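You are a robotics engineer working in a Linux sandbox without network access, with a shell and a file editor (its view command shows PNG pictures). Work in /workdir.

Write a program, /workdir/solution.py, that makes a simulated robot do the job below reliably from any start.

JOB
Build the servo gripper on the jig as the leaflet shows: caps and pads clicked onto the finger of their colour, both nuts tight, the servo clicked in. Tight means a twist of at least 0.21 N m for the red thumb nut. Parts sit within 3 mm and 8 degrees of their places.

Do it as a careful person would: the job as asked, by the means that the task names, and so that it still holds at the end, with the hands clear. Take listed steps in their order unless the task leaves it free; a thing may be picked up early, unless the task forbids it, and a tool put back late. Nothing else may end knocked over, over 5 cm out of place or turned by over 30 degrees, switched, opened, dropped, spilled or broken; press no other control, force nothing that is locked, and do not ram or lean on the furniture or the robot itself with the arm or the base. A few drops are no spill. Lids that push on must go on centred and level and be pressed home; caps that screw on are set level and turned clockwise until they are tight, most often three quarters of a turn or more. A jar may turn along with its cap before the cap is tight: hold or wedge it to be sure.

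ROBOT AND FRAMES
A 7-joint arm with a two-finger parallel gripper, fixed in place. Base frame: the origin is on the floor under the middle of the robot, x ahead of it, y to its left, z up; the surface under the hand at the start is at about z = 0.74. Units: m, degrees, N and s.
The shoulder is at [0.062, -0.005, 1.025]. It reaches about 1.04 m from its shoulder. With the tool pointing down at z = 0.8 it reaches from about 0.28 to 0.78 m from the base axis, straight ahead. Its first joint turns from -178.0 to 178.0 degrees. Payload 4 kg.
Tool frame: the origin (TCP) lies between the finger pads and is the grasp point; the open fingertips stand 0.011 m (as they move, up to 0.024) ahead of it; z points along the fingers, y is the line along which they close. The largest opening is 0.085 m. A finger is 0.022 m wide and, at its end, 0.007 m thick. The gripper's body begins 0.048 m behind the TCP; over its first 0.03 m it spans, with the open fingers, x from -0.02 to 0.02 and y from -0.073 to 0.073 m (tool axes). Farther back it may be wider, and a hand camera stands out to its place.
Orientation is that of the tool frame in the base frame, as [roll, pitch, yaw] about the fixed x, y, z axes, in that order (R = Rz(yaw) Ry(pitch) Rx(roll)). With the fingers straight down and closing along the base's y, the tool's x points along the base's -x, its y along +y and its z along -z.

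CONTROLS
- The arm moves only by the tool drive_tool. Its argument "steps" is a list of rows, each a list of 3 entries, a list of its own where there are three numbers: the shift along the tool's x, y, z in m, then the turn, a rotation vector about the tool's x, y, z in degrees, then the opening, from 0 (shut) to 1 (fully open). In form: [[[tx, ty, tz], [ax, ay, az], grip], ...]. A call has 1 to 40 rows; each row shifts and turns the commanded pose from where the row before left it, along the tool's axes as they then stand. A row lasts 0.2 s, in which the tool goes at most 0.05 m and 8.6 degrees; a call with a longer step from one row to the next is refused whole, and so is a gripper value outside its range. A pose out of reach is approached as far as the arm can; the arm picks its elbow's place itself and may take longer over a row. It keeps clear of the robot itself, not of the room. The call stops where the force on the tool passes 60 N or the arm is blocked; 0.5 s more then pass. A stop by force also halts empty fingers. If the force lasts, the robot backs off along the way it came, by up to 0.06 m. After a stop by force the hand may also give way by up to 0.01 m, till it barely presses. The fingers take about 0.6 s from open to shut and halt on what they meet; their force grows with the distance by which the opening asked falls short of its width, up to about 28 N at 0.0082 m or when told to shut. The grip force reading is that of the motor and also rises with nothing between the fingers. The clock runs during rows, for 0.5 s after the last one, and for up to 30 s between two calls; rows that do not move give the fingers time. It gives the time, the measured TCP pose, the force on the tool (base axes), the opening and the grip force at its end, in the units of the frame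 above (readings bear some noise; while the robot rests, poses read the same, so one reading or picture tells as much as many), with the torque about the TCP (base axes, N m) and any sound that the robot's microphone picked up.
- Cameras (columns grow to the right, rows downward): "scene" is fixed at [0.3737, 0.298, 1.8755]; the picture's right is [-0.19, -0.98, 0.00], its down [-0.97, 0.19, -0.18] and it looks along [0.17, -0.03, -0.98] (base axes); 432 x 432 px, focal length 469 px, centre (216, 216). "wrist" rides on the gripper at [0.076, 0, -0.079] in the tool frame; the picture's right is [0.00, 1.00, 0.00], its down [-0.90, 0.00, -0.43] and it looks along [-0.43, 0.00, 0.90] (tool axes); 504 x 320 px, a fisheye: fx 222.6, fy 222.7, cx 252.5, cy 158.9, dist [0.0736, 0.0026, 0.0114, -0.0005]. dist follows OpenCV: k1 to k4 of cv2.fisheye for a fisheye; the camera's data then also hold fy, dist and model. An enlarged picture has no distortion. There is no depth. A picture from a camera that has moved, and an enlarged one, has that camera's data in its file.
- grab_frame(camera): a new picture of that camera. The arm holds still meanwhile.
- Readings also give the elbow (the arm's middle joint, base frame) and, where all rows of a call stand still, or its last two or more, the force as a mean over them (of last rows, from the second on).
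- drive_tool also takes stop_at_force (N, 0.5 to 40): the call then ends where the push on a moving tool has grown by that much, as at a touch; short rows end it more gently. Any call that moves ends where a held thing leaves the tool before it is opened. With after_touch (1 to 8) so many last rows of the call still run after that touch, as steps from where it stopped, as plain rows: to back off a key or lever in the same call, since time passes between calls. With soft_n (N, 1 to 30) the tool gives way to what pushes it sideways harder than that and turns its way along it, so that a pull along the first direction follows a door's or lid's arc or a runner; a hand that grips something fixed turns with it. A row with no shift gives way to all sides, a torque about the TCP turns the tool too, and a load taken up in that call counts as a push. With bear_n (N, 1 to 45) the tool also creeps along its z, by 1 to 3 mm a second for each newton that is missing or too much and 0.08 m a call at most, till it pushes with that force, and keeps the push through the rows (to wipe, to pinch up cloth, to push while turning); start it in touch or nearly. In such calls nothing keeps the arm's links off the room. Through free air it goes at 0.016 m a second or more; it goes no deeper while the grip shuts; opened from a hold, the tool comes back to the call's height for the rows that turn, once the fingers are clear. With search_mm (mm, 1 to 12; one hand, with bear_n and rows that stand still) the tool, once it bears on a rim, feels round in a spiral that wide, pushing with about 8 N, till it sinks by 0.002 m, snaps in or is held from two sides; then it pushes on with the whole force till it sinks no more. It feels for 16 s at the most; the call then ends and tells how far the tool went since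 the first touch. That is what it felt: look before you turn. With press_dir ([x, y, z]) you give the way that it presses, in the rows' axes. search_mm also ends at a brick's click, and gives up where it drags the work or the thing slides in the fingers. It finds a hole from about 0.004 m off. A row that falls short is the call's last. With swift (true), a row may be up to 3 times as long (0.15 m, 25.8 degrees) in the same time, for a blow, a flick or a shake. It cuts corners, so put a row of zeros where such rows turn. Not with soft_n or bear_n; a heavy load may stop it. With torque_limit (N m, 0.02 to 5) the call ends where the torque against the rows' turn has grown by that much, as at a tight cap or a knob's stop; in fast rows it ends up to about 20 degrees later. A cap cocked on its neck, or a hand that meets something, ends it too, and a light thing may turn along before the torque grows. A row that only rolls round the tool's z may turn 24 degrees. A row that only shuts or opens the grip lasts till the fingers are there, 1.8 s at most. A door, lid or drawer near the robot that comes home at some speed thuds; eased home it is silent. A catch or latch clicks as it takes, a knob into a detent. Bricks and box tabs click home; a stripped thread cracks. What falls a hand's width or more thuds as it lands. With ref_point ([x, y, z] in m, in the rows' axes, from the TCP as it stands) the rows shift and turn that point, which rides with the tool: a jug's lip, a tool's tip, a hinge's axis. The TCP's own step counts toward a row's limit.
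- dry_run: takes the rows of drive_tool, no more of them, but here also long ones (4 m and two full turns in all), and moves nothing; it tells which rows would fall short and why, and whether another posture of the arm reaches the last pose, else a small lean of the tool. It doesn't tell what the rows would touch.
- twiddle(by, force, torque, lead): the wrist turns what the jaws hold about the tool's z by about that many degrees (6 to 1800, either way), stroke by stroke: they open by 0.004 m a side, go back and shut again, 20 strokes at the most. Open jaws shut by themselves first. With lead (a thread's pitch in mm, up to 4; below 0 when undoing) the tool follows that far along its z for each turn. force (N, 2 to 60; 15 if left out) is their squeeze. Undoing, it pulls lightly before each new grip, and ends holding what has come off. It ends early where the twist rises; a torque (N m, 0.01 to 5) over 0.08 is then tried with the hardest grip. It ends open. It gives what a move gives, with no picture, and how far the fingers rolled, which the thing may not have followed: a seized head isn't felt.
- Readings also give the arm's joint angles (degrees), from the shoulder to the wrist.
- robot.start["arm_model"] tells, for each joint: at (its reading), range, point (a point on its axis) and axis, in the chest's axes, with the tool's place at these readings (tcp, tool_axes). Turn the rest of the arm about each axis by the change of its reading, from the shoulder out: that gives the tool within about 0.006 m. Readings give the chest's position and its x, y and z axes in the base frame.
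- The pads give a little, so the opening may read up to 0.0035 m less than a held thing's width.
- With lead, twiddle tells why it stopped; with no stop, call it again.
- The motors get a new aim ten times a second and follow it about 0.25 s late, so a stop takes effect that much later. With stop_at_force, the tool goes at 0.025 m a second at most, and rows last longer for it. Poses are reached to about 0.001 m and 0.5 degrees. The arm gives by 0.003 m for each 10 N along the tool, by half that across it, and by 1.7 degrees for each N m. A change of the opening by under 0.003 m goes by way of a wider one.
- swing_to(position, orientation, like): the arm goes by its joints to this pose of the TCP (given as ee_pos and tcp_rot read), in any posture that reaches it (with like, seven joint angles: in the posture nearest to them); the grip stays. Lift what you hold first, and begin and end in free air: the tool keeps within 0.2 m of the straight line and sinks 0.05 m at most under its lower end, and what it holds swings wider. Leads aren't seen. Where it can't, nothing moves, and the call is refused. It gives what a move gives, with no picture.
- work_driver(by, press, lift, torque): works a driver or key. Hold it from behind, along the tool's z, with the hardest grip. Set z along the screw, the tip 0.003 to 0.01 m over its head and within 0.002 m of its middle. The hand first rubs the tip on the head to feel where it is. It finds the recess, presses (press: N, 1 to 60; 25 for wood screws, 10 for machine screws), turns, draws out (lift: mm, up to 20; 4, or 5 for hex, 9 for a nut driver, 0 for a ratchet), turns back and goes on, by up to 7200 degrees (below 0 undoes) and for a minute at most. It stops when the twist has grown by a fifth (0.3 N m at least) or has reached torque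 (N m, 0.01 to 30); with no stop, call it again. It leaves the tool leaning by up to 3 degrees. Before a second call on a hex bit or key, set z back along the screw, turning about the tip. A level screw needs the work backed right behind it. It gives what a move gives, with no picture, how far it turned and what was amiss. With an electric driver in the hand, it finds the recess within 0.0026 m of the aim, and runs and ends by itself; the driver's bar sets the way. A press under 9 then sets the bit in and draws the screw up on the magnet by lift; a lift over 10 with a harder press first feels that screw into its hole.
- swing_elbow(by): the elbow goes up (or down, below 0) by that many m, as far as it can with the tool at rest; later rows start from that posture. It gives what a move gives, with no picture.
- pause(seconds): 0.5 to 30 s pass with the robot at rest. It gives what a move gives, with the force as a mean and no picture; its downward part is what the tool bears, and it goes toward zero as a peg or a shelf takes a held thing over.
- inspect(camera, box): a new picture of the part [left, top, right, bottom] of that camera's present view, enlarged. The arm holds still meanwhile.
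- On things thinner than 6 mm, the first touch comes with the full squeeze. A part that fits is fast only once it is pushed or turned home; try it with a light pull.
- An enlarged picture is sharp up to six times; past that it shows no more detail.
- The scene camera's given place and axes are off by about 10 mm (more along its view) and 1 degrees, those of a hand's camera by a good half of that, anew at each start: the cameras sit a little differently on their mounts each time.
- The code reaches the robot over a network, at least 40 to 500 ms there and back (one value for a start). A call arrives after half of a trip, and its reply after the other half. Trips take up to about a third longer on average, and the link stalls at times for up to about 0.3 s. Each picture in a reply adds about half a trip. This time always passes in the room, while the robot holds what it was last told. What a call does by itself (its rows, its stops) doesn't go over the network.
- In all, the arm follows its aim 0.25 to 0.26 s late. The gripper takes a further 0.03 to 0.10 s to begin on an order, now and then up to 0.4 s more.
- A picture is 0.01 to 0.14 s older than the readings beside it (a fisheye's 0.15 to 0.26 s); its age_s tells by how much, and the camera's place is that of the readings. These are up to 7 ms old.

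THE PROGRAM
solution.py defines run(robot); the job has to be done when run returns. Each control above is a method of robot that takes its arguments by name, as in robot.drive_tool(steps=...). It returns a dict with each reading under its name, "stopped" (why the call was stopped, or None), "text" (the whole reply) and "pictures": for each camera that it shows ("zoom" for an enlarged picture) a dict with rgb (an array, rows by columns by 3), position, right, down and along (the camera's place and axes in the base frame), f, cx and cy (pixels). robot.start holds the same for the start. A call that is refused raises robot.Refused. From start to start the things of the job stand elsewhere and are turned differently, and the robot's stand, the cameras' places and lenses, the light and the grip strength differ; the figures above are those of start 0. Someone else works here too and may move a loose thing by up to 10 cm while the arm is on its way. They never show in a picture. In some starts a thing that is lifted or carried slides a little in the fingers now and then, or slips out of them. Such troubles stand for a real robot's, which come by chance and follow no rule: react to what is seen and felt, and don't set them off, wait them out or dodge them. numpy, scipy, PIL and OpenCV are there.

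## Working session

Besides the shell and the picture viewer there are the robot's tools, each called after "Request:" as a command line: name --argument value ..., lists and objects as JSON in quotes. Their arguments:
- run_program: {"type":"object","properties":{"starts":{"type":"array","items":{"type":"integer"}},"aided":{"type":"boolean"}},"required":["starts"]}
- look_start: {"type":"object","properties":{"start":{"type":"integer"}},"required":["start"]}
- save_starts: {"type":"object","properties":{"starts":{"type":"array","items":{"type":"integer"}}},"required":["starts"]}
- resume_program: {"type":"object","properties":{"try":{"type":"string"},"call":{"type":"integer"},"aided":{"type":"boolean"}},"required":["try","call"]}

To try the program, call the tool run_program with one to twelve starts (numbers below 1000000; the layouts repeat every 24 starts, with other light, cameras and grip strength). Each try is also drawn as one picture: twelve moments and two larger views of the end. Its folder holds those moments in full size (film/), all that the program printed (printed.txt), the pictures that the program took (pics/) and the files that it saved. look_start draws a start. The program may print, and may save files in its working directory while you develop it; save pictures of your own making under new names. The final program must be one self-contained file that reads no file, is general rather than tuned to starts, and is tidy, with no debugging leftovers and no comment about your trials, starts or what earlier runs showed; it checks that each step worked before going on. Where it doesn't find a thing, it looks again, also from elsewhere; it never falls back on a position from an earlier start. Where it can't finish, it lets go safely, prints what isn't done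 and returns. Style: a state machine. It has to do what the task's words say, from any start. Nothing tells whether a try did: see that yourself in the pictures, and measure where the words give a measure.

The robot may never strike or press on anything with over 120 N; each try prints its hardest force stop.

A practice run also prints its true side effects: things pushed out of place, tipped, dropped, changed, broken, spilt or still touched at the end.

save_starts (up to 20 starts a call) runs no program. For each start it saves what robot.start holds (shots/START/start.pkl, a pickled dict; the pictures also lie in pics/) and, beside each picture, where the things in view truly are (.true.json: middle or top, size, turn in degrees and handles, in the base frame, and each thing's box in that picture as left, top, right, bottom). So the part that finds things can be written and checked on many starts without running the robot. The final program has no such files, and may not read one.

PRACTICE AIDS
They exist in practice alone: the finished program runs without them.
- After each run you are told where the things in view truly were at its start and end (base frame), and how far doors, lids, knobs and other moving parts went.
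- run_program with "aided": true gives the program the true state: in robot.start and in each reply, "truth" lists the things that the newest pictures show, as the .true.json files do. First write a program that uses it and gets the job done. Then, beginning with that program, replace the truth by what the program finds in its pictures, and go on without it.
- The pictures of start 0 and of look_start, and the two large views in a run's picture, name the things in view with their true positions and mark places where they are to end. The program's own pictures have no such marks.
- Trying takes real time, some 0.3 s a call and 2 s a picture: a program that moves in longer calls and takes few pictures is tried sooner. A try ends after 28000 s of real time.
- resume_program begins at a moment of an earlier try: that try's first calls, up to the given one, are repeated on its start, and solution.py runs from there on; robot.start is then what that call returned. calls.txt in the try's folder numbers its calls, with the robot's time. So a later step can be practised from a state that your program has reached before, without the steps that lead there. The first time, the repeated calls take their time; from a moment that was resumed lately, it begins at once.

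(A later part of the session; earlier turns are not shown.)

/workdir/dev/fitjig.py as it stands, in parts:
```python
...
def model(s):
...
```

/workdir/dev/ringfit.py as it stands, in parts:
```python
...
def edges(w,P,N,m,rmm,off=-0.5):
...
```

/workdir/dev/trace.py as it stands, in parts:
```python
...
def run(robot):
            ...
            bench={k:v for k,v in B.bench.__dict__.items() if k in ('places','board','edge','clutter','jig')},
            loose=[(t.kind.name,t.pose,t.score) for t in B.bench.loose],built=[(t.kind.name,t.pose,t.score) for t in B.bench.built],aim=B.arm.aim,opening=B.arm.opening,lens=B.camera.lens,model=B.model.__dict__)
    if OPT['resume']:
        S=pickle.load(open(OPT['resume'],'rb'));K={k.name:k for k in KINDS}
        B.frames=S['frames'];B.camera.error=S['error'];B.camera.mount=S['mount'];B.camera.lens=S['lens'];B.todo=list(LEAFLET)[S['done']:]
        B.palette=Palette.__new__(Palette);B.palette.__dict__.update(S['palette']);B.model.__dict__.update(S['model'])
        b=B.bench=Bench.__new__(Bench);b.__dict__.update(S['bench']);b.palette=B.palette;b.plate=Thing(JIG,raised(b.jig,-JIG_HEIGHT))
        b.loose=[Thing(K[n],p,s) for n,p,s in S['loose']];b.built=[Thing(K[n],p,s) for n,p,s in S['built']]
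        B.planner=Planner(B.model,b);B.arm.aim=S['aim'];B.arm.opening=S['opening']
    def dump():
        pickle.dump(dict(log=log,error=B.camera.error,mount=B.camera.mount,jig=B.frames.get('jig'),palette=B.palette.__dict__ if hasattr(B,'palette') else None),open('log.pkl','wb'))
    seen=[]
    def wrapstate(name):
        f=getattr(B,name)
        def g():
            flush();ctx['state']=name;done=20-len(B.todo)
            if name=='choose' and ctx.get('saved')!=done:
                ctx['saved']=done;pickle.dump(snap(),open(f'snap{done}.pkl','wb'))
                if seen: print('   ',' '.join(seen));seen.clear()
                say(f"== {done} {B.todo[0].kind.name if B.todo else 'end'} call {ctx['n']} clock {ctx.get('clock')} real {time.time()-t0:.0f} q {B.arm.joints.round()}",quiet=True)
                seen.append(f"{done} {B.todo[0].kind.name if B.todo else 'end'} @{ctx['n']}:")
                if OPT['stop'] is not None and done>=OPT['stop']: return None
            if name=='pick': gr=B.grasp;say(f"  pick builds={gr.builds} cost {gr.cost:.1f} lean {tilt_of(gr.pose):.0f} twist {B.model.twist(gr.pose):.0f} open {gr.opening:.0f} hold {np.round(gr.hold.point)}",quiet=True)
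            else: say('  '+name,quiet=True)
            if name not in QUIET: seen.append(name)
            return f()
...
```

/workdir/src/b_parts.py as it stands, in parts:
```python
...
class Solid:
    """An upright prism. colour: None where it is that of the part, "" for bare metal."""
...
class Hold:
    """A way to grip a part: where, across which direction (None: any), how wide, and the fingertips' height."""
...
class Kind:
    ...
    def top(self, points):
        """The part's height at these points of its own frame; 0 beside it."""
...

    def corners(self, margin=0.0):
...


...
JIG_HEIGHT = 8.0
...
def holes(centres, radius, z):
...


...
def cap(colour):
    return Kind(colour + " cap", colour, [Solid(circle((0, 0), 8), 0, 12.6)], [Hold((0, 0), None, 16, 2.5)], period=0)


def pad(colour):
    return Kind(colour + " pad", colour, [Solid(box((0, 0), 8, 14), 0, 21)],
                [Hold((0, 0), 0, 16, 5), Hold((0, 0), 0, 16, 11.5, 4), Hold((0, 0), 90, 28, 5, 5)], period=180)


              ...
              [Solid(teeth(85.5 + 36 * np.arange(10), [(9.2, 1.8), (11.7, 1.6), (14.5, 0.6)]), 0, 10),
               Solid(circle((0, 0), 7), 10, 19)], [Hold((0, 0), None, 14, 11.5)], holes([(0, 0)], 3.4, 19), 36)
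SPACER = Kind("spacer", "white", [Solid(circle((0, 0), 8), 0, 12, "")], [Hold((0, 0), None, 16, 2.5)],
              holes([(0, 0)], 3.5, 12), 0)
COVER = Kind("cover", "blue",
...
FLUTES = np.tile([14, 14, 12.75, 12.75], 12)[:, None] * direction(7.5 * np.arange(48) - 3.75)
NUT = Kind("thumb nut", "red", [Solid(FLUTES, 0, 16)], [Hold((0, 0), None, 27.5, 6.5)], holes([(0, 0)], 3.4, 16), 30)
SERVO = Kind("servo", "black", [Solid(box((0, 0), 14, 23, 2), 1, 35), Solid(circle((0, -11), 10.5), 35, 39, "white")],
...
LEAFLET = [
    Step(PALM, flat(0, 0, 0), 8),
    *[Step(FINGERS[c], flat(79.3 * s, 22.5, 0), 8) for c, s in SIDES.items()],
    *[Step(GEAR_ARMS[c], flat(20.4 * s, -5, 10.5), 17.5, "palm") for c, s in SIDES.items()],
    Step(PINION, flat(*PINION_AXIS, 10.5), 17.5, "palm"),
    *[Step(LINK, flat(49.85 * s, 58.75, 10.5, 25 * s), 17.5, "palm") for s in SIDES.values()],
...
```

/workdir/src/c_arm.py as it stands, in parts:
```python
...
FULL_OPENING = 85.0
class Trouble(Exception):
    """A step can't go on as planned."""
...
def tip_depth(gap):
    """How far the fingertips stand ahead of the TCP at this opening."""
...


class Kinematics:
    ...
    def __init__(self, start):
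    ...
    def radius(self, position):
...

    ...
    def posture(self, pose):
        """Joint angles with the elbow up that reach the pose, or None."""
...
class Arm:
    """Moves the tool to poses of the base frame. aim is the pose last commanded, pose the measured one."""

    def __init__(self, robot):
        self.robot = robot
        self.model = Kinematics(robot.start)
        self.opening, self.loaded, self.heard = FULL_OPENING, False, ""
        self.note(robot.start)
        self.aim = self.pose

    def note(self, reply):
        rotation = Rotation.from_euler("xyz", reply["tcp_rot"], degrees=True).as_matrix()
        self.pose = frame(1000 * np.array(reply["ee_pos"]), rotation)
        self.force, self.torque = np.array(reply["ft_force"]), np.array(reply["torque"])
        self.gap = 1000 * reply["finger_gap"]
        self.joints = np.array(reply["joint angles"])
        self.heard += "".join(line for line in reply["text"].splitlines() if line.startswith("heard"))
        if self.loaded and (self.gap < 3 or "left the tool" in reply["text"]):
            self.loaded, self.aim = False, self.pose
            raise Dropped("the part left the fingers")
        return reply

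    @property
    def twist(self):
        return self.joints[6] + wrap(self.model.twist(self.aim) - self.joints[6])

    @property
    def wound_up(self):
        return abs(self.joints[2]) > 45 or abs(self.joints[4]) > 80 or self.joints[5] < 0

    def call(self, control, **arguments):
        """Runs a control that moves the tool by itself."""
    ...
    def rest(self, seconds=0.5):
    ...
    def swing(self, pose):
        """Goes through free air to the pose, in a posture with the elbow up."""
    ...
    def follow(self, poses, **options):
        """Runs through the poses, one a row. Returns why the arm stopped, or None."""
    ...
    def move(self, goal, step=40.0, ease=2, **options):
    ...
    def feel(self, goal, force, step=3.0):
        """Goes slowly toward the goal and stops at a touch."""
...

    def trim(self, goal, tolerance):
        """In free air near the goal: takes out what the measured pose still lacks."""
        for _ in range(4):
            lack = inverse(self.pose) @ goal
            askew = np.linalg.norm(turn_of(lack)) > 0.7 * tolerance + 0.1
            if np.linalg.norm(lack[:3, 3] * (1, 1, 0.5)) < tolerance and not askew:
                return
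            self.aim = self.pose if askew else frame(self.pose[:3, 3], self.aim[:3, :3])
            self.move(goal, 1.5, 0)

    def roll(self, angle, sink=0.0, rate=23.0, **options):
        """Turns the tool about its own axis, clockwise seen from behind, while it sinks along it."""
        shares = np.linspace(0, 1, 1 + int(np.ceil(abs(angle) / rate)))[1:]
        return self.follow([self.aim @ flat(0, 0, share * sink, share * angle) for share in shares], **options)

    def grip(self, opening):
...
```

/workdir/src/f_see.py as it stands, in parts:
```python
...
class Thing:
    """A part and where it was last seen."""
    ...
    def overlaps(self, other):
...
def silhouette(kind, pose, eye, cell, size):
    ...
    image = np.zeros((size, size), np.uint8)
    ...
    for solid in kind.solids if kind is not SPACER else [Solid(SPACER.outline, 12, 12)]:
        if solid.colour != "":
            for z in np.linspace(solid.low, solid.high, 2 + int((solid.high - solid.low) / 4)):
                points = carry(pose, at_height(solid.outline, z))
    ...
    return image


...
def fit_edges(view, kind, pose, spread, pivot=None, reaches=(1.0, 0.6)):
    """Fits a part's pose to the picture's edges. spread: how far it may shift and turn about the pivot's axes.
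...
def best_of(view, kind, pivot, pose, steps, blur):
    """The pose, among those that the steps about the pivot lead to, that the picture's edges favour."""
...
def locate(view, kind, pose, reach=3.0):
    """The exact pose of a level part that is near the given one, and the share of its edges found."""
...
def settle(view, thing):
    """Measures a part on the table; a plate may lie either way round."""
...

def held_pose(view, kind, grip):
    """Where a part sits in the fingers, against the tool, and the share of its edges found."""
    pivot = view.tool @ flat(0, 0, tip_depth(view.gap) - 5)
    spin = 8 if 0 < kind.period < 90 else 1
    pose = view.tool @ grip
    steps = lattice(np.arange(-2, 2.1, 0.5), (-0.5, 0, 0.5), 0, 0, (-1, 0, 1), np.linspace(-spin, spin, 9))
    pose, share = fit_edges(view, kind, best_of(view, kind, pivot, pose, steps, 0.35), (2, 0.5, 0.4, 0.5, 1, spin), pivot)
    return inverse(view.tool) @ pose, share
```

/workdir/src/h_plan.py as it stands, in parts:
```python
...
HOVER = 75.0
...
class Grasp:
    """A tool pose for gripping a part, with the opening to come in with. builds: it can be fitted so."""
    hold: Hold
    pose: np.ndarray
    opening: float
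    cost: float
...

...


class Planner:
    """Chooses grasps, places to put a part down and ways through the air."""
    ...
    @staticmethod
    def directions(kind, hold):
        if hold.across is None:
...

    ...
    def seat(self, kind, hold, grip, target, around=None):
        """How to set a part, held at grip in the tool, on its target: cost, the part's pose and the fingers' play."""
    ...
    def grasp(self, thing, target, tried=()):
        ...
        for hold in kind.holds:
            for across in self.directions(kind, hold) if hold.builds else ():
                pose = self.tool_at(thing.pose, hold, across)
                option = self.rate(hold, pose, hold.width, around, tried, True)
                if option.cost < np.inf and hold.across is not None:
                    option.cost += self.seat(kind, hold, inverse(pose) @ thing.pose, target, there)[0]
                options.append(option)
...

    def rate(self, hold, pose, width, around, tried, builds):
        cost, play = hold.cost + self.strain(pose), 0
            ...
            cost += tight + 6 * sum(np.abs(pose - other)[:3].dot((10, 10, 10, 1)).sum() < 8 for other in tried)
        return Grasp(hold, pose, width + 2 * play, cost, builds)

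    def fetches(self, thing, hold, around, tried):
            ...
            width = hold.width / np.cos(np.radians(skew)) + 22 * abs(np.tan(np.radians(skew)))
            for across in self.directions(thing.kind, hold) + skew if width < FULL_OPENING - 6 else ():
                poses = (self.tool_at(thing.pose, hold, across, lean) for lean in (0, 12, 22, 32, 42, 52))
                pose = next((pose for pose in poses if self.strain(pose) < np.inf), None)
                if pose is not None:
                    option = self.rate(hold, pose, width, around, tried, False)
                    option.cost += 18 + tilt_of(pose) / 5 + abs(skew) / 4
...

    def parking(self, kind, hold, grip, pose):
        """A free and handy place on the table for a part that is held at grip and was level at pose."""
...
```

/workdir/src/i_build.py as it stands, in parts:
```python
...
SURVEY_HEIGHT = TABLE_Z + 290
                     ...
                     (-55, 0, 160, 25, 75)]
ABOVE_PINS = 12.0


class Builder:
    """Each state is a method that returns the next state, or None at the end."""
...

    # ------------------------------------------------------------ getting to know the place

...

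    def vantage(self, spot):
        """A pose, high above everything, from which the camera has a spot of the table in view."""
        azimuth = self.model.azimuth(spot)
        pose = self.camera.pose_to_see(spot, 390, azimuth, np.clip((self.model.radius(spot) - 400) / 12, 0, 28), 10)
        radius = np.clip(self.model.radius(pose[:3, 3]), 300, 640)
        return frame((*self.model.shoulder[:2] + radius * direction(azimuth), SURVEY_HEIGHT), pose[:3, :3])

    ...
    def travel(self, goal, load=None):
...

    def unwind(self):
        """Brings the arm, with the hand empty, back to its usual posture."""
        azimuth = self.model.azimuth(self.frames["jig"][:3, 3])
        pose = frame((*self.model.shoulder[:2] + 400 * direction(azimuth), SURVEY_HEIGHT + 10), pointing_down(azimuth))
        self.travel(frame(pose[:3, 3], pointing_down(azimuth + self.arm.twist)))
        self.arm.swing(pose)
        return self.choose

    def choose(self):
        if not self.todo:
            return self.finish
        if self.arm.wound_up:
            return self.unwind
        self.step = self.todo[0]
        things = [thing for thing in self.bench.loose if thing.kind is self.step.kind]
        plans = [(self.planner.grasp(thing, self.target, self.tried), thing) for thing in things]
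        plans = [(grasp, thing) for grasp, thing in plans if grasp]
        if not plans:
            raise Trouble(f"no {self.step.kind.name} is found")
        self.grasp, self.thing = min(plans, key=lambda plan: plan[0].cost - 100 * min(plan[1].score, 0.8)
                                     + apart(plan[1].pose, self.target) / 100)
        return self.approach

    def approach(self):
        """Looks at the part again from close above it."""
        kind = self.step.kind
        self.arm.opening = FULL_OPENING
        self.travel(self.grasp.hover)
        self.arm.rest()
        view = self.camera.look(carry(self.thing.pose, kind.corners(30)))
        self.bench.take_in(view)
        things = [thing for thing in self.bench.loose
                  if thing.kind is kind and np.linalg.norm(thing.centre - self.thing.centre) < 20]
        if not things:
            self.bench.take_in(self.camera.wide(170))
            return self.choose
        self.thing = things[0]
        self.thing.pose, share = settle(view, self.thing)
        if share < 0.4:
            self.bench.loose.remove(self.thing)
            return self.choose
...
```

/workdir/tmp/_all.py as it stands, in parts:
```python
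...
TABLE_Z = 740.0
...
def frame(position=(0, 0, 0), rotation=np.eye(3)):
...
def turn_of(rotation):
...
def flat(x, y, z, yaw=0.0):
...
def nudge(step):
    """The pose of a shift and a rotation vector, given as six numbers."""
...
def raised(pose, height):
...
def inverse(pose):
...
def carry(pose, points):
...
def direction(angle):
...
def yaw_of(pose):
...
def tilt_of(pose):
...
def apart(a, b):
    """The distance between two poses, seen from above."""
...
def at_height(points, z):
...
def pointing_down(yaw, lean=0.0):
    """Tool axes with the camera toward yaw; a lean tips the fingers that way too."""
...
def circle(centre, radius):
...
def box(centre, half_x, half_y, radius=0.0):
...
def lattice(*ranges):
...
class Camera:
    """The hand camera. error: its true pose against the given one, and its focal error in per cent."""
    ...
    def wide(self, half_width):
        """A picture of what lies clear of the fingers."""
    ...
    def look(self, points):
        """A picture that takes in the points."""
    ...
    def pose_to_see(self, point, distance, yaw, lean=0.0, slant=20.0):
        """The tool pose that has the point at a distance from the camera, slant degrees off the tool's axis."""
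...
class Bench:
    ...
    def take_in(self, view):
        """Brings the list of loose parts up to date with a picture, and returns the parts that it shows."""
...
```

View /workdir/tmp/a.png

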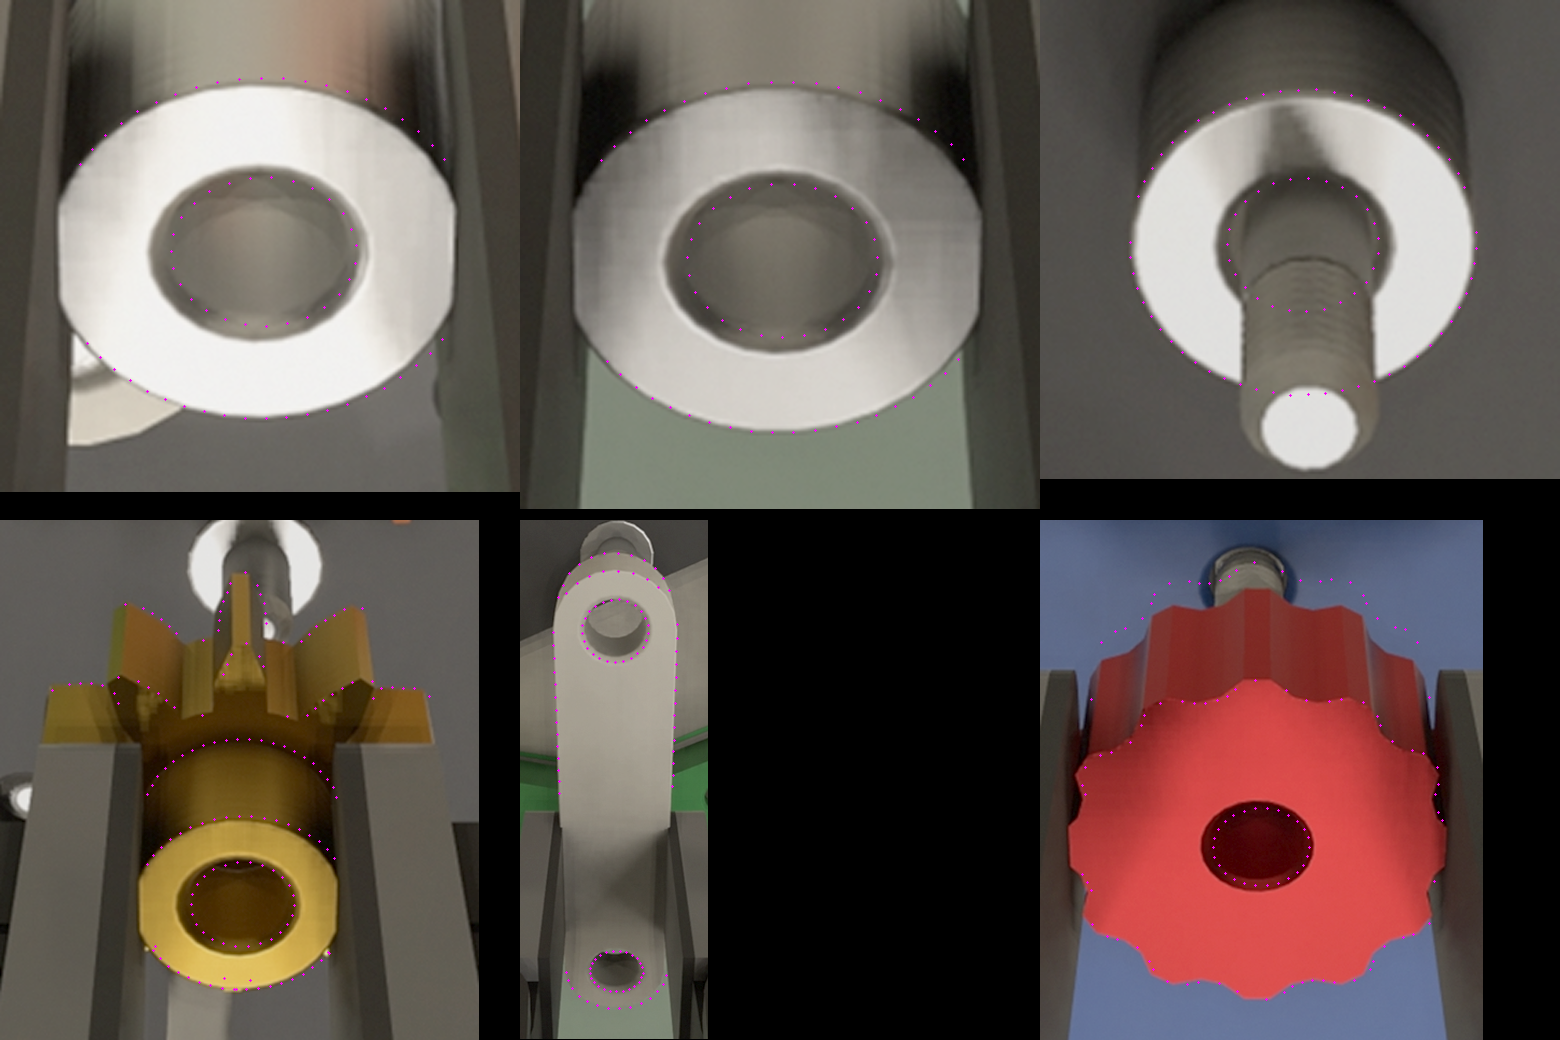

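```bash
cd /workdir && python3 - <<'E'
def sub(path,*pairs):
    s=open(path).read()
    for a,b in pairs:
        assert s.count(a)==1,(path,a,s.count(a))
        s=s.replace(a,b)
    open(path,'w').write(s)
def cut(path,start,end,new):
    s=open(path).read();a=s.index(start);b=s.index(end,a) if end else len(s)
    open(path,'w').write(s[:a]+new+s[b:])
open('dev/ed.py','w').write('''def sub(path,*pairs):
    s=open(path).read()
    for a,b in pairs:
        assert s.count(a)==1,(path,a,s.count(a))
        s=s.replace(a,b)
    open(path,'w').write(s)
def cut(path,start,end,new):
    s=open(path).read();a=s.index(start);b=s.index(end,a) if end else len(s)
    open(path,'w').write(s[:a]+new+s[b:])
''')
sub('src/b_parts.py',
 ('[Solid(circle((0, 0), 8), 0, 12.6)], [Hold((0, 0), None, 16, 2.5)], period=0)','[Solid(circle((0, 0), 8), 0.8, 12.2)], [Hold((0, 0), None, 16, 2.5)],\n                period=0)'),
 ('[Solid(box((0, 0), 8, 14), 0, 21)],','[Solid(box((0, 0), 8, 14), 0, 17.4), Solid(box((0, 0), 7.4, 13.4), 19.8, 20.8)],'),
 ('holes([(0, 0)], 3.4, 19), 36)','holes([(0, 0)], 4, 19), 36)'),
 ('[Solid(circle((0, 0), 8), 0, 12, "")]','[Solid(circle((0, 0), 7.9), 0.3, 12, "")]'),
 ('holes([(0, 0)], 3.5, 12), 0)','holes([(0, 0)], 4.2, 12), 0)'),
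 ('[Solid(FLUTES, 0, 16)], [Hold((0, 0), None, 27.5, 6.5)], holes([(0, 0)], 3.4, 16), 30)','[Solid(FLUTES, 3.3, 16)], [Hold((0, 0), None, 27.5, 6.5)], holes([(0, 0)], 4, 16), 30)'))
sub('src/f_see.py',('            if solid.colour != "":\n                edges.append((at_height(top[side','            if solid.colour != "" or solid is kind.solids[0]:\n                edges.append((at_height(top[side'))
cut('src/f_see.py','def held_pose(',None,'''def held_pose(view, kind, grip):
    """Where a part sits in the fingers, against the tool, and the share of its edges found."""
    pivot = view.tool @ flat(0, 0, tip_depth(view.gap) - 5)
    spin = 8 if 0 < kind.period < 90 else 1
    tip = 1.0 if kind.radius > 30 else 0.3
    pose = view.tool @ grip
    steps = lattice(np.arange(-1.5, 1.6, 0.5), (-0.5, 0, 0.5), 0, 0, (-tip, 0, tip), np.linspace(-spin, spin, 9))
    firm = fit_edges(view, kind, best_of(view, kind, pivot, pose, steps, 0.35), (2, 0.5, 0.2, 0.3, tip, spin), pivot)
    slid = firm[0]
    for size, blur in ((1, 0.8), (0.3, 0.35)):
        tips = np.linspace(-20, 20, 27 if kind.radius > 30 else 11)
        steps = size * lattice(np.arange(-12, 12.1, 1), 0, np.arange(-8, 8.1, 2), 0, tips, 0)
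        slid = best_of(view, kind, pivot, slid, steps, blur)
    slid = fit_edges(view, kind, slid, (3, 0.5, 3, 0.5, 4, spin), pivot)
    change = inverse(pivot) @ slid[0] @ inverse(firm[0]) @ pivot
    moved = np.linalg.norm(change[:3, 3]) > 2 or np.linalg.norm(turn_of(change)) > 2.5 or slid[1] > firm[1] + 0.2
    pose, share = slid if moved and slid[1] > firm[1] + 0.05 else firm
    return inverse(view.tool) @ pose, share
''')
cut('src/c_arm.py','    def trim(self','    def roll(','''    def trim(self, goal, tolerance):
        """In free air near the goal: takes out what the measured pose still lacks."""
        for gain in (0.7, 0.5, 0.5, 0.4):
            lack = inverse(self.pose) @ goal
            shift, angles = lack[:3, 3], turn_of(lack)
            if max(np.linalg.norm(shift * (1, 1, 0.5)), 1.5 * np.linalg.norm(angles)) < tolerance:
                return
            self.aim = goal @ inverse(nudge(gain * np.r_[shift, angles]))
            self.move(goal, 1.5, 0)

''')
sub('src/h_plan.py',
 ('''    """A tool pose for gripping a part, with the opening to come in with. builds: it can be fitted so."""
    hold: Hold
    pose: np.ndarray
''','''    """A tool pose, the grip that the part has then and the opening to come in with. builds: it can be fitted so."""
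    hold: Hold
    pose: np.ndarray
    grip: np.ndarray
'''),
 ("option = self.rate(hold, pose, hold.width, around, tried, True)","option = self.rate(hold, pose, thing.pose, hold.width, around, tried, True)"),
 ("self.seat(kind, hold, inverse(pose) @ thing.pose, target, there)[0]","self.seat(kind, hold, option.grip, target, there)[0]"),
 ("def rate(self, hold, pose, width, around, tried, builds):","def rate(self, hold, pose, part, width, around, tried, builds):"),
 ("return Grasp(hold, pose, width + 2 * play, cost, builds)","return Grasp(hold, pose, inverse(pose) @ part, width + 2 * play, cost, builds)"),
 ("""            for across in self.directions(thing.kind, hold) + skew if width < FULL_OPENING - 6 else ():
""","""            turned = thing.pose @ flat(*hold.point, 0, skew) @ inverse(flat(*hold.point, 0))
            struck = (thing.kind.top(carry(inverse(turned), around[0])) > 0).any()
            if skew and (struck or width > FULL_OPENING - 6):
                continue
            for across in self.directions(hold) + skew:
"""),
 ("option = self.rate(hold, pose, width, around, tried, False)","option = self.rate(hold, pose, turned, width, around, tried, False)"),
 ("def directions(kind, hold):","def directions(hold):"),("self.directions(kind, hold) if","self.directions(hold) if"))
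cut('src/i_build.py','    def __init__(self, robot):','    # ------------------------------------------------------------ getting to know','''    def __init__(self, robot):
        self.arm = Arm(robot)
        self.model = self.arm.model
        self.camera = Camera(robot, self.arm)
        self.todo = list(LEAFLET)
        self.frames, self.doubts = {}, []
        self.bench = self.trouble = None
        self.begin_step()

    def begin_step(self):
        self.tried, self.unsearched, self.last_seen = [], list(SEARCH_SPOTS), None
        self.attempts = self.troubles = 0

    def run(self):
        state = self.find_jig
        while state:
            try:
                state = state()
            except (Trouble, self.arm.robot.Refused) as trouble:
                self.trouble, self.troubles = trouble, self.troubles + 1
                if self.troubles > MOST_TROUBLES + 2:
                    state = self.report
                elif self.troubles > MOST_TROUBLES or self.bench is None:
                    state = self.give_up
                else:
                    state = self.lost if isinstance(trouble, Dropped) else self.recover

''')
cut('src/i_build.py','    def unwind(self):',None,'''    def unwind(self):
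        """Brings the arm, with the hand empty, back to its usual posture."""
        azimuth = self.model.azimuth(self.frames["jig"][:3, 3])
        place = (*self.model.shoulder[:2] + 400 * direction(azimuth), SURVEY_HEIGHT + 10)
        self.travel(frame(place, pointing_down(azimuth + self.arm.twist)))
        if not self.arm.swing(frame(place, pointing_down(azimuth))):
            raise Trouble("the arm can't get back to its usual posture")
        return self.choose

    def choose(self):
        if not self.todo:
            return self.finish
        if self.arm.wound_up:
            return self.unwind
        self.step = self.todo[0]
        things = [thing for thing in self.bench.loose if thing.kind is self.step.kind]
        plans = [(self.planner.grasp(thing, self.target, self.tried), thing) for thing in things]
        plans = [(grasp, thing) for grasp, thing in plans if grasp]
        if not plans:
            return self.search
        self.grasp, self.thing = min(plans, key=lambda plan: plan[0].cost - 100 * min(plan[1].score, 0.8)
                                     + apart(plan[1].pose, self.target) / 100)
        return self.approach

    def search(self):
        """Looks at one more patch of the table, beginning where the part was last seen."""
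        if not self.unsearched:
            self.trouble = f"no {self.step.kind.name} is found that the hand can take"
            return self.give_up
        jig = self.frames["jig"]
        start = carry(inverse(jig), self.arm.aim[:3, 3] if self.last_seen is None else self.last_seen)[:2]
        spot = min(self.unsearched, key=lambda spot: np.linalg.norm(spot - start))
        self.unsearched.remove(spot)
        self.arm.opening = FULL_OPENING
        self.travel(self.vantage(carry(jig, (*spot, -JIG_HEIGHT)), 220))
        self.arm.rest()
        self.bench.take_in(self.camera.wide(130))
        return self.choose

    def approach(self):
        """Looks at the part again from close above it."""
        bench, expected = self.bench, self.thing
        self.attempts += 1
        if self.attempts > MOST_ATTEMPTS:
            self.trouble = f"the {expected.kind.name} can't be taken and fitted"
            return self.give_up
        self.arm.opening, self.last_seen = FULL_OPENING, expected.centre
        self.travel(self.grasp.hover)
        self.arm.rest()
        view = self.camera.look(carry(expected.pose, expected.kind.corners(30)))
        bench.loose.remove(expected)
        things = [thing for thing in bench.take_in(view)
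                  if thing.kind is expected.kind and np.linalg.norm(thing.centre - expected.centre) < 30]
        self.thing = min(things or [expected], key=lambda thing: np.linalg.norm(thing.centre - expected.centre))
        self.thing.pose, share = settle(view, self.thing)
        bench.loose = [thing for thing in bench.loose if thing is not self.thing]
        if share < (0.4 if things else 0.55):
            bench.take_in(self.camera.wide(170))
            return self.choose
        bench.loose = [thing for thing in bench.loose if not thing.overlaps(self.thing)] + [self.thing]
        self.grasp = self.planner.grasp(self.thing, self.target, self.tried)
        if self.grasp is None:
            return self.choose
        return self.pick if apart(self.grasp.hover, self.arm.aim) < 25 else self.approach

    def pick(self):
        arm, grasp, thing = self.arm, self.grasp, self.thing
        arm.opening = grasp.opening
        self.travel(grasp.hover)
        above = grasp.pose @ flat(0, 0, min(grasp.hold.height - thing.kind.top(np.array(grasp.hold.point)), -8) - 6)
        touched = arm.feel(above, 5, 5)
        if not touched:
            arm.trim(above, 1.0)
            touched = arm.feel(grasp.pose, 4, 2.5) and np.linalg.norm(arm.pose[:3, 3] - grasp.pose[:3, 3]) > 2.5
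        if not touched:
            arm.grip(0)
        if touched or not grasp.hold.width - 5 < arm.gap < grasp.hold.width + (3 if grasp.builds else 15):
            self.tried.append(grasp.pose)
            arm.grip(grasp.opening)
            arm.move(grasp.hover)
            return self.choose
        self.bench.loose.remove(thing)
        off = (inverse(grasp.pose) @ arm.pose)[:3, 3]
        self.grip, self.misses, arm.loaded = flat(-off[0], 0, -off[2]) @ grasp.grip, 0, True
        arm.move(raised(arm.aim, 25), 8, 0)
        return self.carry_over if grasp.builds else self.park

    def park(self):
        """Puts the part down where it is easy to grip."""
        arm, kind = self.arm, self.step.kind
        held = arm.aim @ self.grip
        place = self.planner.parking(kind, self.grasp.hold, self.grip, flat(*held[:2, 3], TABLE_Z, yaw_of(held)))
        tool = place @ inverse(self.grip)
        self.travel(raised(tool, 25), (kind, self.grip))
        arm.feel(raised(tool, 4), 4, 5) or arm.feel(raised(tool, -1), 3, 1.5)
        arm.grip(arm.gap + 12)
        arm.move(arm.aim @ flat(0, 0, -HOVER), 25)
        self.bench.loose.append(Thing(kind, place, 0.8))
        return self.choose

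    # ------------------------------------------------------------ fitting it

    def carry_over(self):
        cost, self.place, self.play = self.planner.seat(self.step.kind, self.grasp.hold, self.grip, self.target)
        self.travel(raised(self.place @ inverse(self.grip), self.step.lead + ABOVE_PINS), (self.step.kind, self.grip))
        return self.align

    def align(self):
        """Measures how the part sits in the fingers."""
        kind = self.step.kind
        self.arm.rest()
        view = self.camera.look(carry(self.arm.pose @ self.grip, kind.corners(12)))
        self.grip, share = held_pose(view, kind, self.grip)
        self.seat = self.place @ inverse(self.grip)
        if tilt_of(self.seat) > 8:
            raise Trouble(f"the {kind.name} has slid too far in the fingers")
        return self.insert

    def height(self):
        """How far the held part still is above its place."""
        return self.arm.pose[2, 3] - self.seat[2, 3]

    def insert(self):
        arm, step = self.arm, self.step
        arm.heard = ""
        above = raised(self.seat, step.lead + 2)
        if not arm.feel(above, 3, 2.5):
            arm.trim(above, 0.6)
            if not arm.feel(raised(self.seat, step.lead - 3.5), 6, 1.2) and step.fit != "screw":
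                if arm.force[2] < 3 or self.height() < step.lead - 2.2:
                    arm.feel(raised(self.seat, -2), 8, 2)
        self.misses += 1
        if self.misses % 2 == 0 and self.height() > 3 and step.fit != "screw":
            arm.follow([arm.aim] * 3, bear_n=10, search_mm=4)
        if self.height() < (step.lead + 0.5 if step.fit == "screw" else 3):
            return {"loose": self.release, "click": self.click, "screw": self.screw}[step.fit]
        arm.move(raised(arm.aim, self.seat[2, 3] + step.lead + ABOVE_PINS - arm.aim[2, 3]), 5)
        if self.misses >= 4:
            raise Trouble(f"the {step.kind.name} doesn't go in")
        return self.align

    def click(self):
        arm = self.arm
        for depth, force in ((10, 20), (25, 35)):
            arm.feel(raised(self.seat, -depth), force, 1.5)
            if "snap" in arm.heard or "click" in arm.heard:
                break
        return self.release

    def screw(self):
        arm = self.arm
        arm.loaded = False
        for stroke in range(14):
            sweep = 150 + arm.joints[6]
            if arm.roll(sweep, min(sweep / 360 * 1.0, max(self.height(), 0)), torque_limit=0.12):
                break
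            arm.grip(36)
            arm.roll(-300)
            arm.grip(24)
        arm.grip(36)
        arm.roll(-30 * round((arm.joints[6] - 60) / -30) or 30)
        self.arm.call("twiddle", by=300, force=15, torque=0.3, lead=1.0)
        self.arm.opening = self.arm.gap
        return self.release

    def release(self):
        arm = self.arm
        arm.move(raised(arm.aim, max(0, arm.pose[2, 3] - arm.aim[2, 3])), 3, 0)
        arm.grip(self.grasp.hold.width + 2 * max(self.play, 2))
        arm.move(raised(arm.aim, 60), 15)
        return self.check

    def check(self):
        kind = self.step.kind
        self.arm.grip(FULL_OPENING)
        view = self.camera.look(carry(self.place, kind.corners(12)))
        pose, share = locate(view, kind, self.place)
        self.frames[kind.name] = pose if share > 0.5 and apart(pose, self.place) < 1.2 else self.place
        self.bench.built.append(Thing(kind, self.place))
        self.todo.pop(0)
        self.begin_step()
        return self.choose

    # ------------------------------------------------------------ troubles and the end

    def lost(self):
        """Looks for a part that has left the fingers."""
        arm = self.arm
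        self.last_seen, self.unsearched = carry(arm.pose @ self.grip, self.step.kind.middle), list(SEARCH_SPOTS)
        arm.move(raised(arm.aim, 70))
        arm.grip(FULL_OPENING)
        self.bench.take_in(self.camera.wide(170))
        return self.choose

    def recover(self):
        """Rises clear of whatever stopped the step, puts down what is held and begins the step anew."""
        arm = self.arm
        arm.move(raised(arm.aim, 30), 10)
        if self.grasp:
            self.tried.append(self.grasp.pose)
        return self.park if arm.loaded else self.choose

    def give_up(self):
        arm = self.arm
        if arm.loaded:
            arm.feel(raised(arm.aim, TABLE_Z - arm.aim[2, 3]), 4, 5)
            arm.grip(arm.gap + 10)
        arm.move(raised(arm.aim, max(0, SURVEY_HEIGHT - 100 - arm.aim[2, 3])), 15)
        return self.report

    def finish(self):
        self.travel(self.vantage(self.frames["jig"][:3, 3]))
        return self.report

    def report(self):
        if self.todo:
            print(f"Stopped: {self.trouble}. Not fitted: {', '.join(step.kind.name for step in self.todo)}.")
        else:
            print("The gripper is built.")


def run(robot):
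    Builder(robot).run()
''')
sub('src/i_build.py',
 ("self.bench = self.trouble = None","self.bench = self.grasp = self.trouble = None"),
 ("ABOVE_PINS = 12.0\n","SEARCH_SPOTS = [(x, y) for x in (-450, -300, -150, 0, 170, 340) for y in (-110, 50, 210)]\nABOVE_PINS = 12.0\nMOST_ATTEMPTS, MOST_TROUBLES = 16, 8\n"),
 ('''    def vantage(self, spot):
        """A pose, high above everything, from which the camera has a spot of the table in view."""''','''    def vantage(self, spot, height=SURVEY_HEIGHT - TABLE_Z):
        """A pose, high above everything, from which the camera has a spot of the table in view."""'''),
 ("pose = self.camera.pose_to_see(spot, 390, azimuth, np.clip((self.model.radius(spot) - 400) / 12, 0, 28), 10)","lean = np.clip((self.model.radius(spot) - 400) / 12, 0, 28)\n        pose = self.camera.pose_to_see(spot, height + 100, azimuth, lean, 10)"),
 ("radius * direction(azimuth), SURVEY_HEIGHT), pose[:3, :3])","radius * direction(azimuth), TABLE_Z + height), pose[:3, :3])"))
sub('dev/trace.py',("if name not in QUIET: seen.append(name)","if name not in QUIET: seen.append(name+(f'({B.trouble})' if name in ('recover','give_up') else ''))"),
  ("B.planner=Planner(B.model,b);","B.planner=Planner(B.model,b);"))
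E
cat > tmp/d6.py <<'E'
__name__='x'
exec(open('/workdir/tmp/d4.py').read())
t=time.time()
for r,i,k,v,g in data:
    if not r.startswith('012'): continue
    out=[]
    for d in ((0,0,0,0,0,0),(4,0,0,0,0,0),(0,0,-4,0,0,0),(-5,0,-3,0,7,0)):
        piv=flat(0,0,tip_depth(v.gap)-5);g0=piv@nudge(np.array(d,float))@inverse(piv)@g
        p,s=held_pose(v,k,g0);e=carry(p,k.middle)-carry(g,k.middle)
        out.append(f"{e[0]:5.1f} {e[2]:5.1f} {turn_of(p@inverse(g))[1]:5.1f} s{s:.2f}")
    print(f"{k.name:16s}",' | '.join(out))
print(time.time()-t)
E
python3 tmp/d6.py
```

```text
palm              -0.1   0.2  -0.2 s0.87 |  -0.1   0.2  -0.2 s0.86 |  -0.4  -1.8   2.4 s0.55 |   2.8  -4.5   2.7 s0.58
palm              -0.2   0.4  -0.1 s0.96 |  -0.1   0.4  -0.1 s0.97 |   1.3  -4.1  -0.6 s0.49 |  -0.1   0.4  -0.1 s0.96
green finger       0.4   0.4  -0.4 s0.76 |  -0.6   1.5  -0.9 s0.76 |   0.2   0.6   0.2 s0.78 |   0.5   0.2   1.8 s0.65
orange finger      0.7   0.5  -0.8 s0.86 |   0.9   0.4  -0.8 s0.83 |   0.5   0.5  -0.1 s0.89 |   0.5   0.5  -0.0 s0.89
green gear arm    -0.2   0.1   0.2 s0.87 |  -0.7   1.0  -0.4 s0.74 |  -0.7   0.9  -0.4 s0.74 |  -0.7   1.0  -0.4 s0.74
orange gear arm    0.4   0.1   0.3 s0.87 |   0.0   0.7  -0.2 s0.79 |   0.3   0.2   0.3 s0.87 |  -0.1   0.9  -0.3 s0.81
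pinion             0.5   0.1   0.2 s0.93 |  -1.7   2.9  -0.1 s0.73 |  -1.4   2.5   0.1 s0.79 |  -0.1   1.3   1.1 s0.96
link              -0.1   0.2   0.4 s0.88 |  -0.6   1.1  -0.4 s0.78 |  -0.5   0.9  -0.3 s0.81 |  -2.4  -2.9   8.8 s0.55
palm               1.1   0.3   0.1 s0.98 |   1.1   0.3   0.1 s0.96 |   0.9  -2.0   1.7 s0.54 |   3.3  -3.0   1.5 s0.64
green finger      -1.5   2.6  -0.6 s0.91 |  -1.5   2.7  -0.5 s0.92 |  -2.7   3.9  -2.9 s0.79 |  -1.5   2.5  -0.3 s0.88
orange finger      0.1   0.3  -0.5 s0.88 |   0.5   0.8  -1.3 s0.70 |   0.1   0.4  -0.2 s0.87 |   0.3  -0.2   0.4 s0.81
green gear arm    -0.2   0.1   0.0 s0.72 |  -0.5   0.5  -0.1 s0.69 |  -0.5   0.3  -0.3 s0.72 |  -0.6   0.7  -0.3 s0.66
orange gear arm   -0.1   0.0  -0.1 s0.80 |  -0.2   0.1  -0.2 s0.79 |  -0.3   0.3  -0.4 s0.79 |  -0.2   0.1  -0.2 s0.80
pinion            -0.1   0.1   0.4 s0.95 |  -0.7   1.2   1.2 s0.94 |  -0.6   1.0   1.1 s0.95 |  -0.7   1.1   1.1 s0.95
link              -0.0   0.1  -0.2 s0.72 |  -0.1   0.4  -0.2 s0.72 |  -0.1   0.5  -0.2 s0.71 |  -0.1   0.4  -0.3 s0.75
link               0.3   0.1   0.4 s0.88 |  -0.4   1.2  -0.5 s0.75 |  -0.3   1.2  -0.4 s0.74 |  -0.4   1.3  -0.5 s0.75
green pad          0.8   0.5   0.6 s0.97 |   0.3   1.2   0.6 s0.92 |   0.2   1.2   0.4 s1.00 |   0.2   1.2   0.4 s0.99
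orange pad         0.1  -0.2   0.7 s0.99 |   0.4  -0.5   0.9 s1.00 |   0.4  -0.5   0.9 s0.99 |   0.4  -0.5   0.9 s0.99
green cap         -0.0  -0.1   0.5 s0.90 |   0.4  -0.4   2.5 s0.93 |   0.4  -0.3   2.5 s0.91 |   0.4  -0.4   2.5 s0.93
green cap          0.8   0.1   0.5 s0.87 |   7.4  -6.4  20.5 s0.72 |   0.7   0.4   1.8 s0.91 |   0.7   0.4   1.5 s0.88
orange cap        -0.1  -0.0   0.3 s0.90 |   0.2  -0.1   2.3 s0.94 |   0.2  -0.1   2.3 s0.94 |   0.2  -0.1   2.3 s0.94
orange cap         0.1  -0.1   0.4 s0.90 |   0.3  -0.4   0.6 s0.91 |   0.4  -0.4   0.6 s0.90 |   0.3  -0.4   0.6 s0.90
spacer            -0.0   0.1   0.7 s0.94 |  -0.1   0.3   1.3 s0.94 |  -0.1   0.3   1.3 s0.95 |  -0.1   0.3   1.3 s0.95
spacer             0.0   0.1   0.7 s0.96 |   5.3  -5.3   5.8 s0.73 |   4.5  -4.5   5.3 s0.82 |   5.5  -5.5   6.2 s0.73
cover             -0.3   0.1  -0.1 s0.78 |  -0.3   0.1  -0.1 s0.79 |   0.0   2.1  -1.6 s0.51 |  -0.3   0.1  -0.1 s0.79
thumb nut         -0.2   0.1  -0.4 s0.95 |  -1.0   1.0  -1.1 s1.00 |  -1.0   1.0  -1.1 s1.00 |  -1.0   1.0  -1.1 s1.00
thumb nut         -0.2   0.2  -0.3 s0.89 |  -1.3   1.3  -1.1 s1.00 |  -1.2   1.2  -1.1 s1.00 |  -1.2   1.2  -1.1 s0.99
servo              0.1   0.6   0.8 s0.91 |  -0.1   1.1   1.1 s0.89 |  -0.1   1.1   1.2 s0.90 |  -0.1   1.1   1.1 s0.90
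55.586795806884766
```

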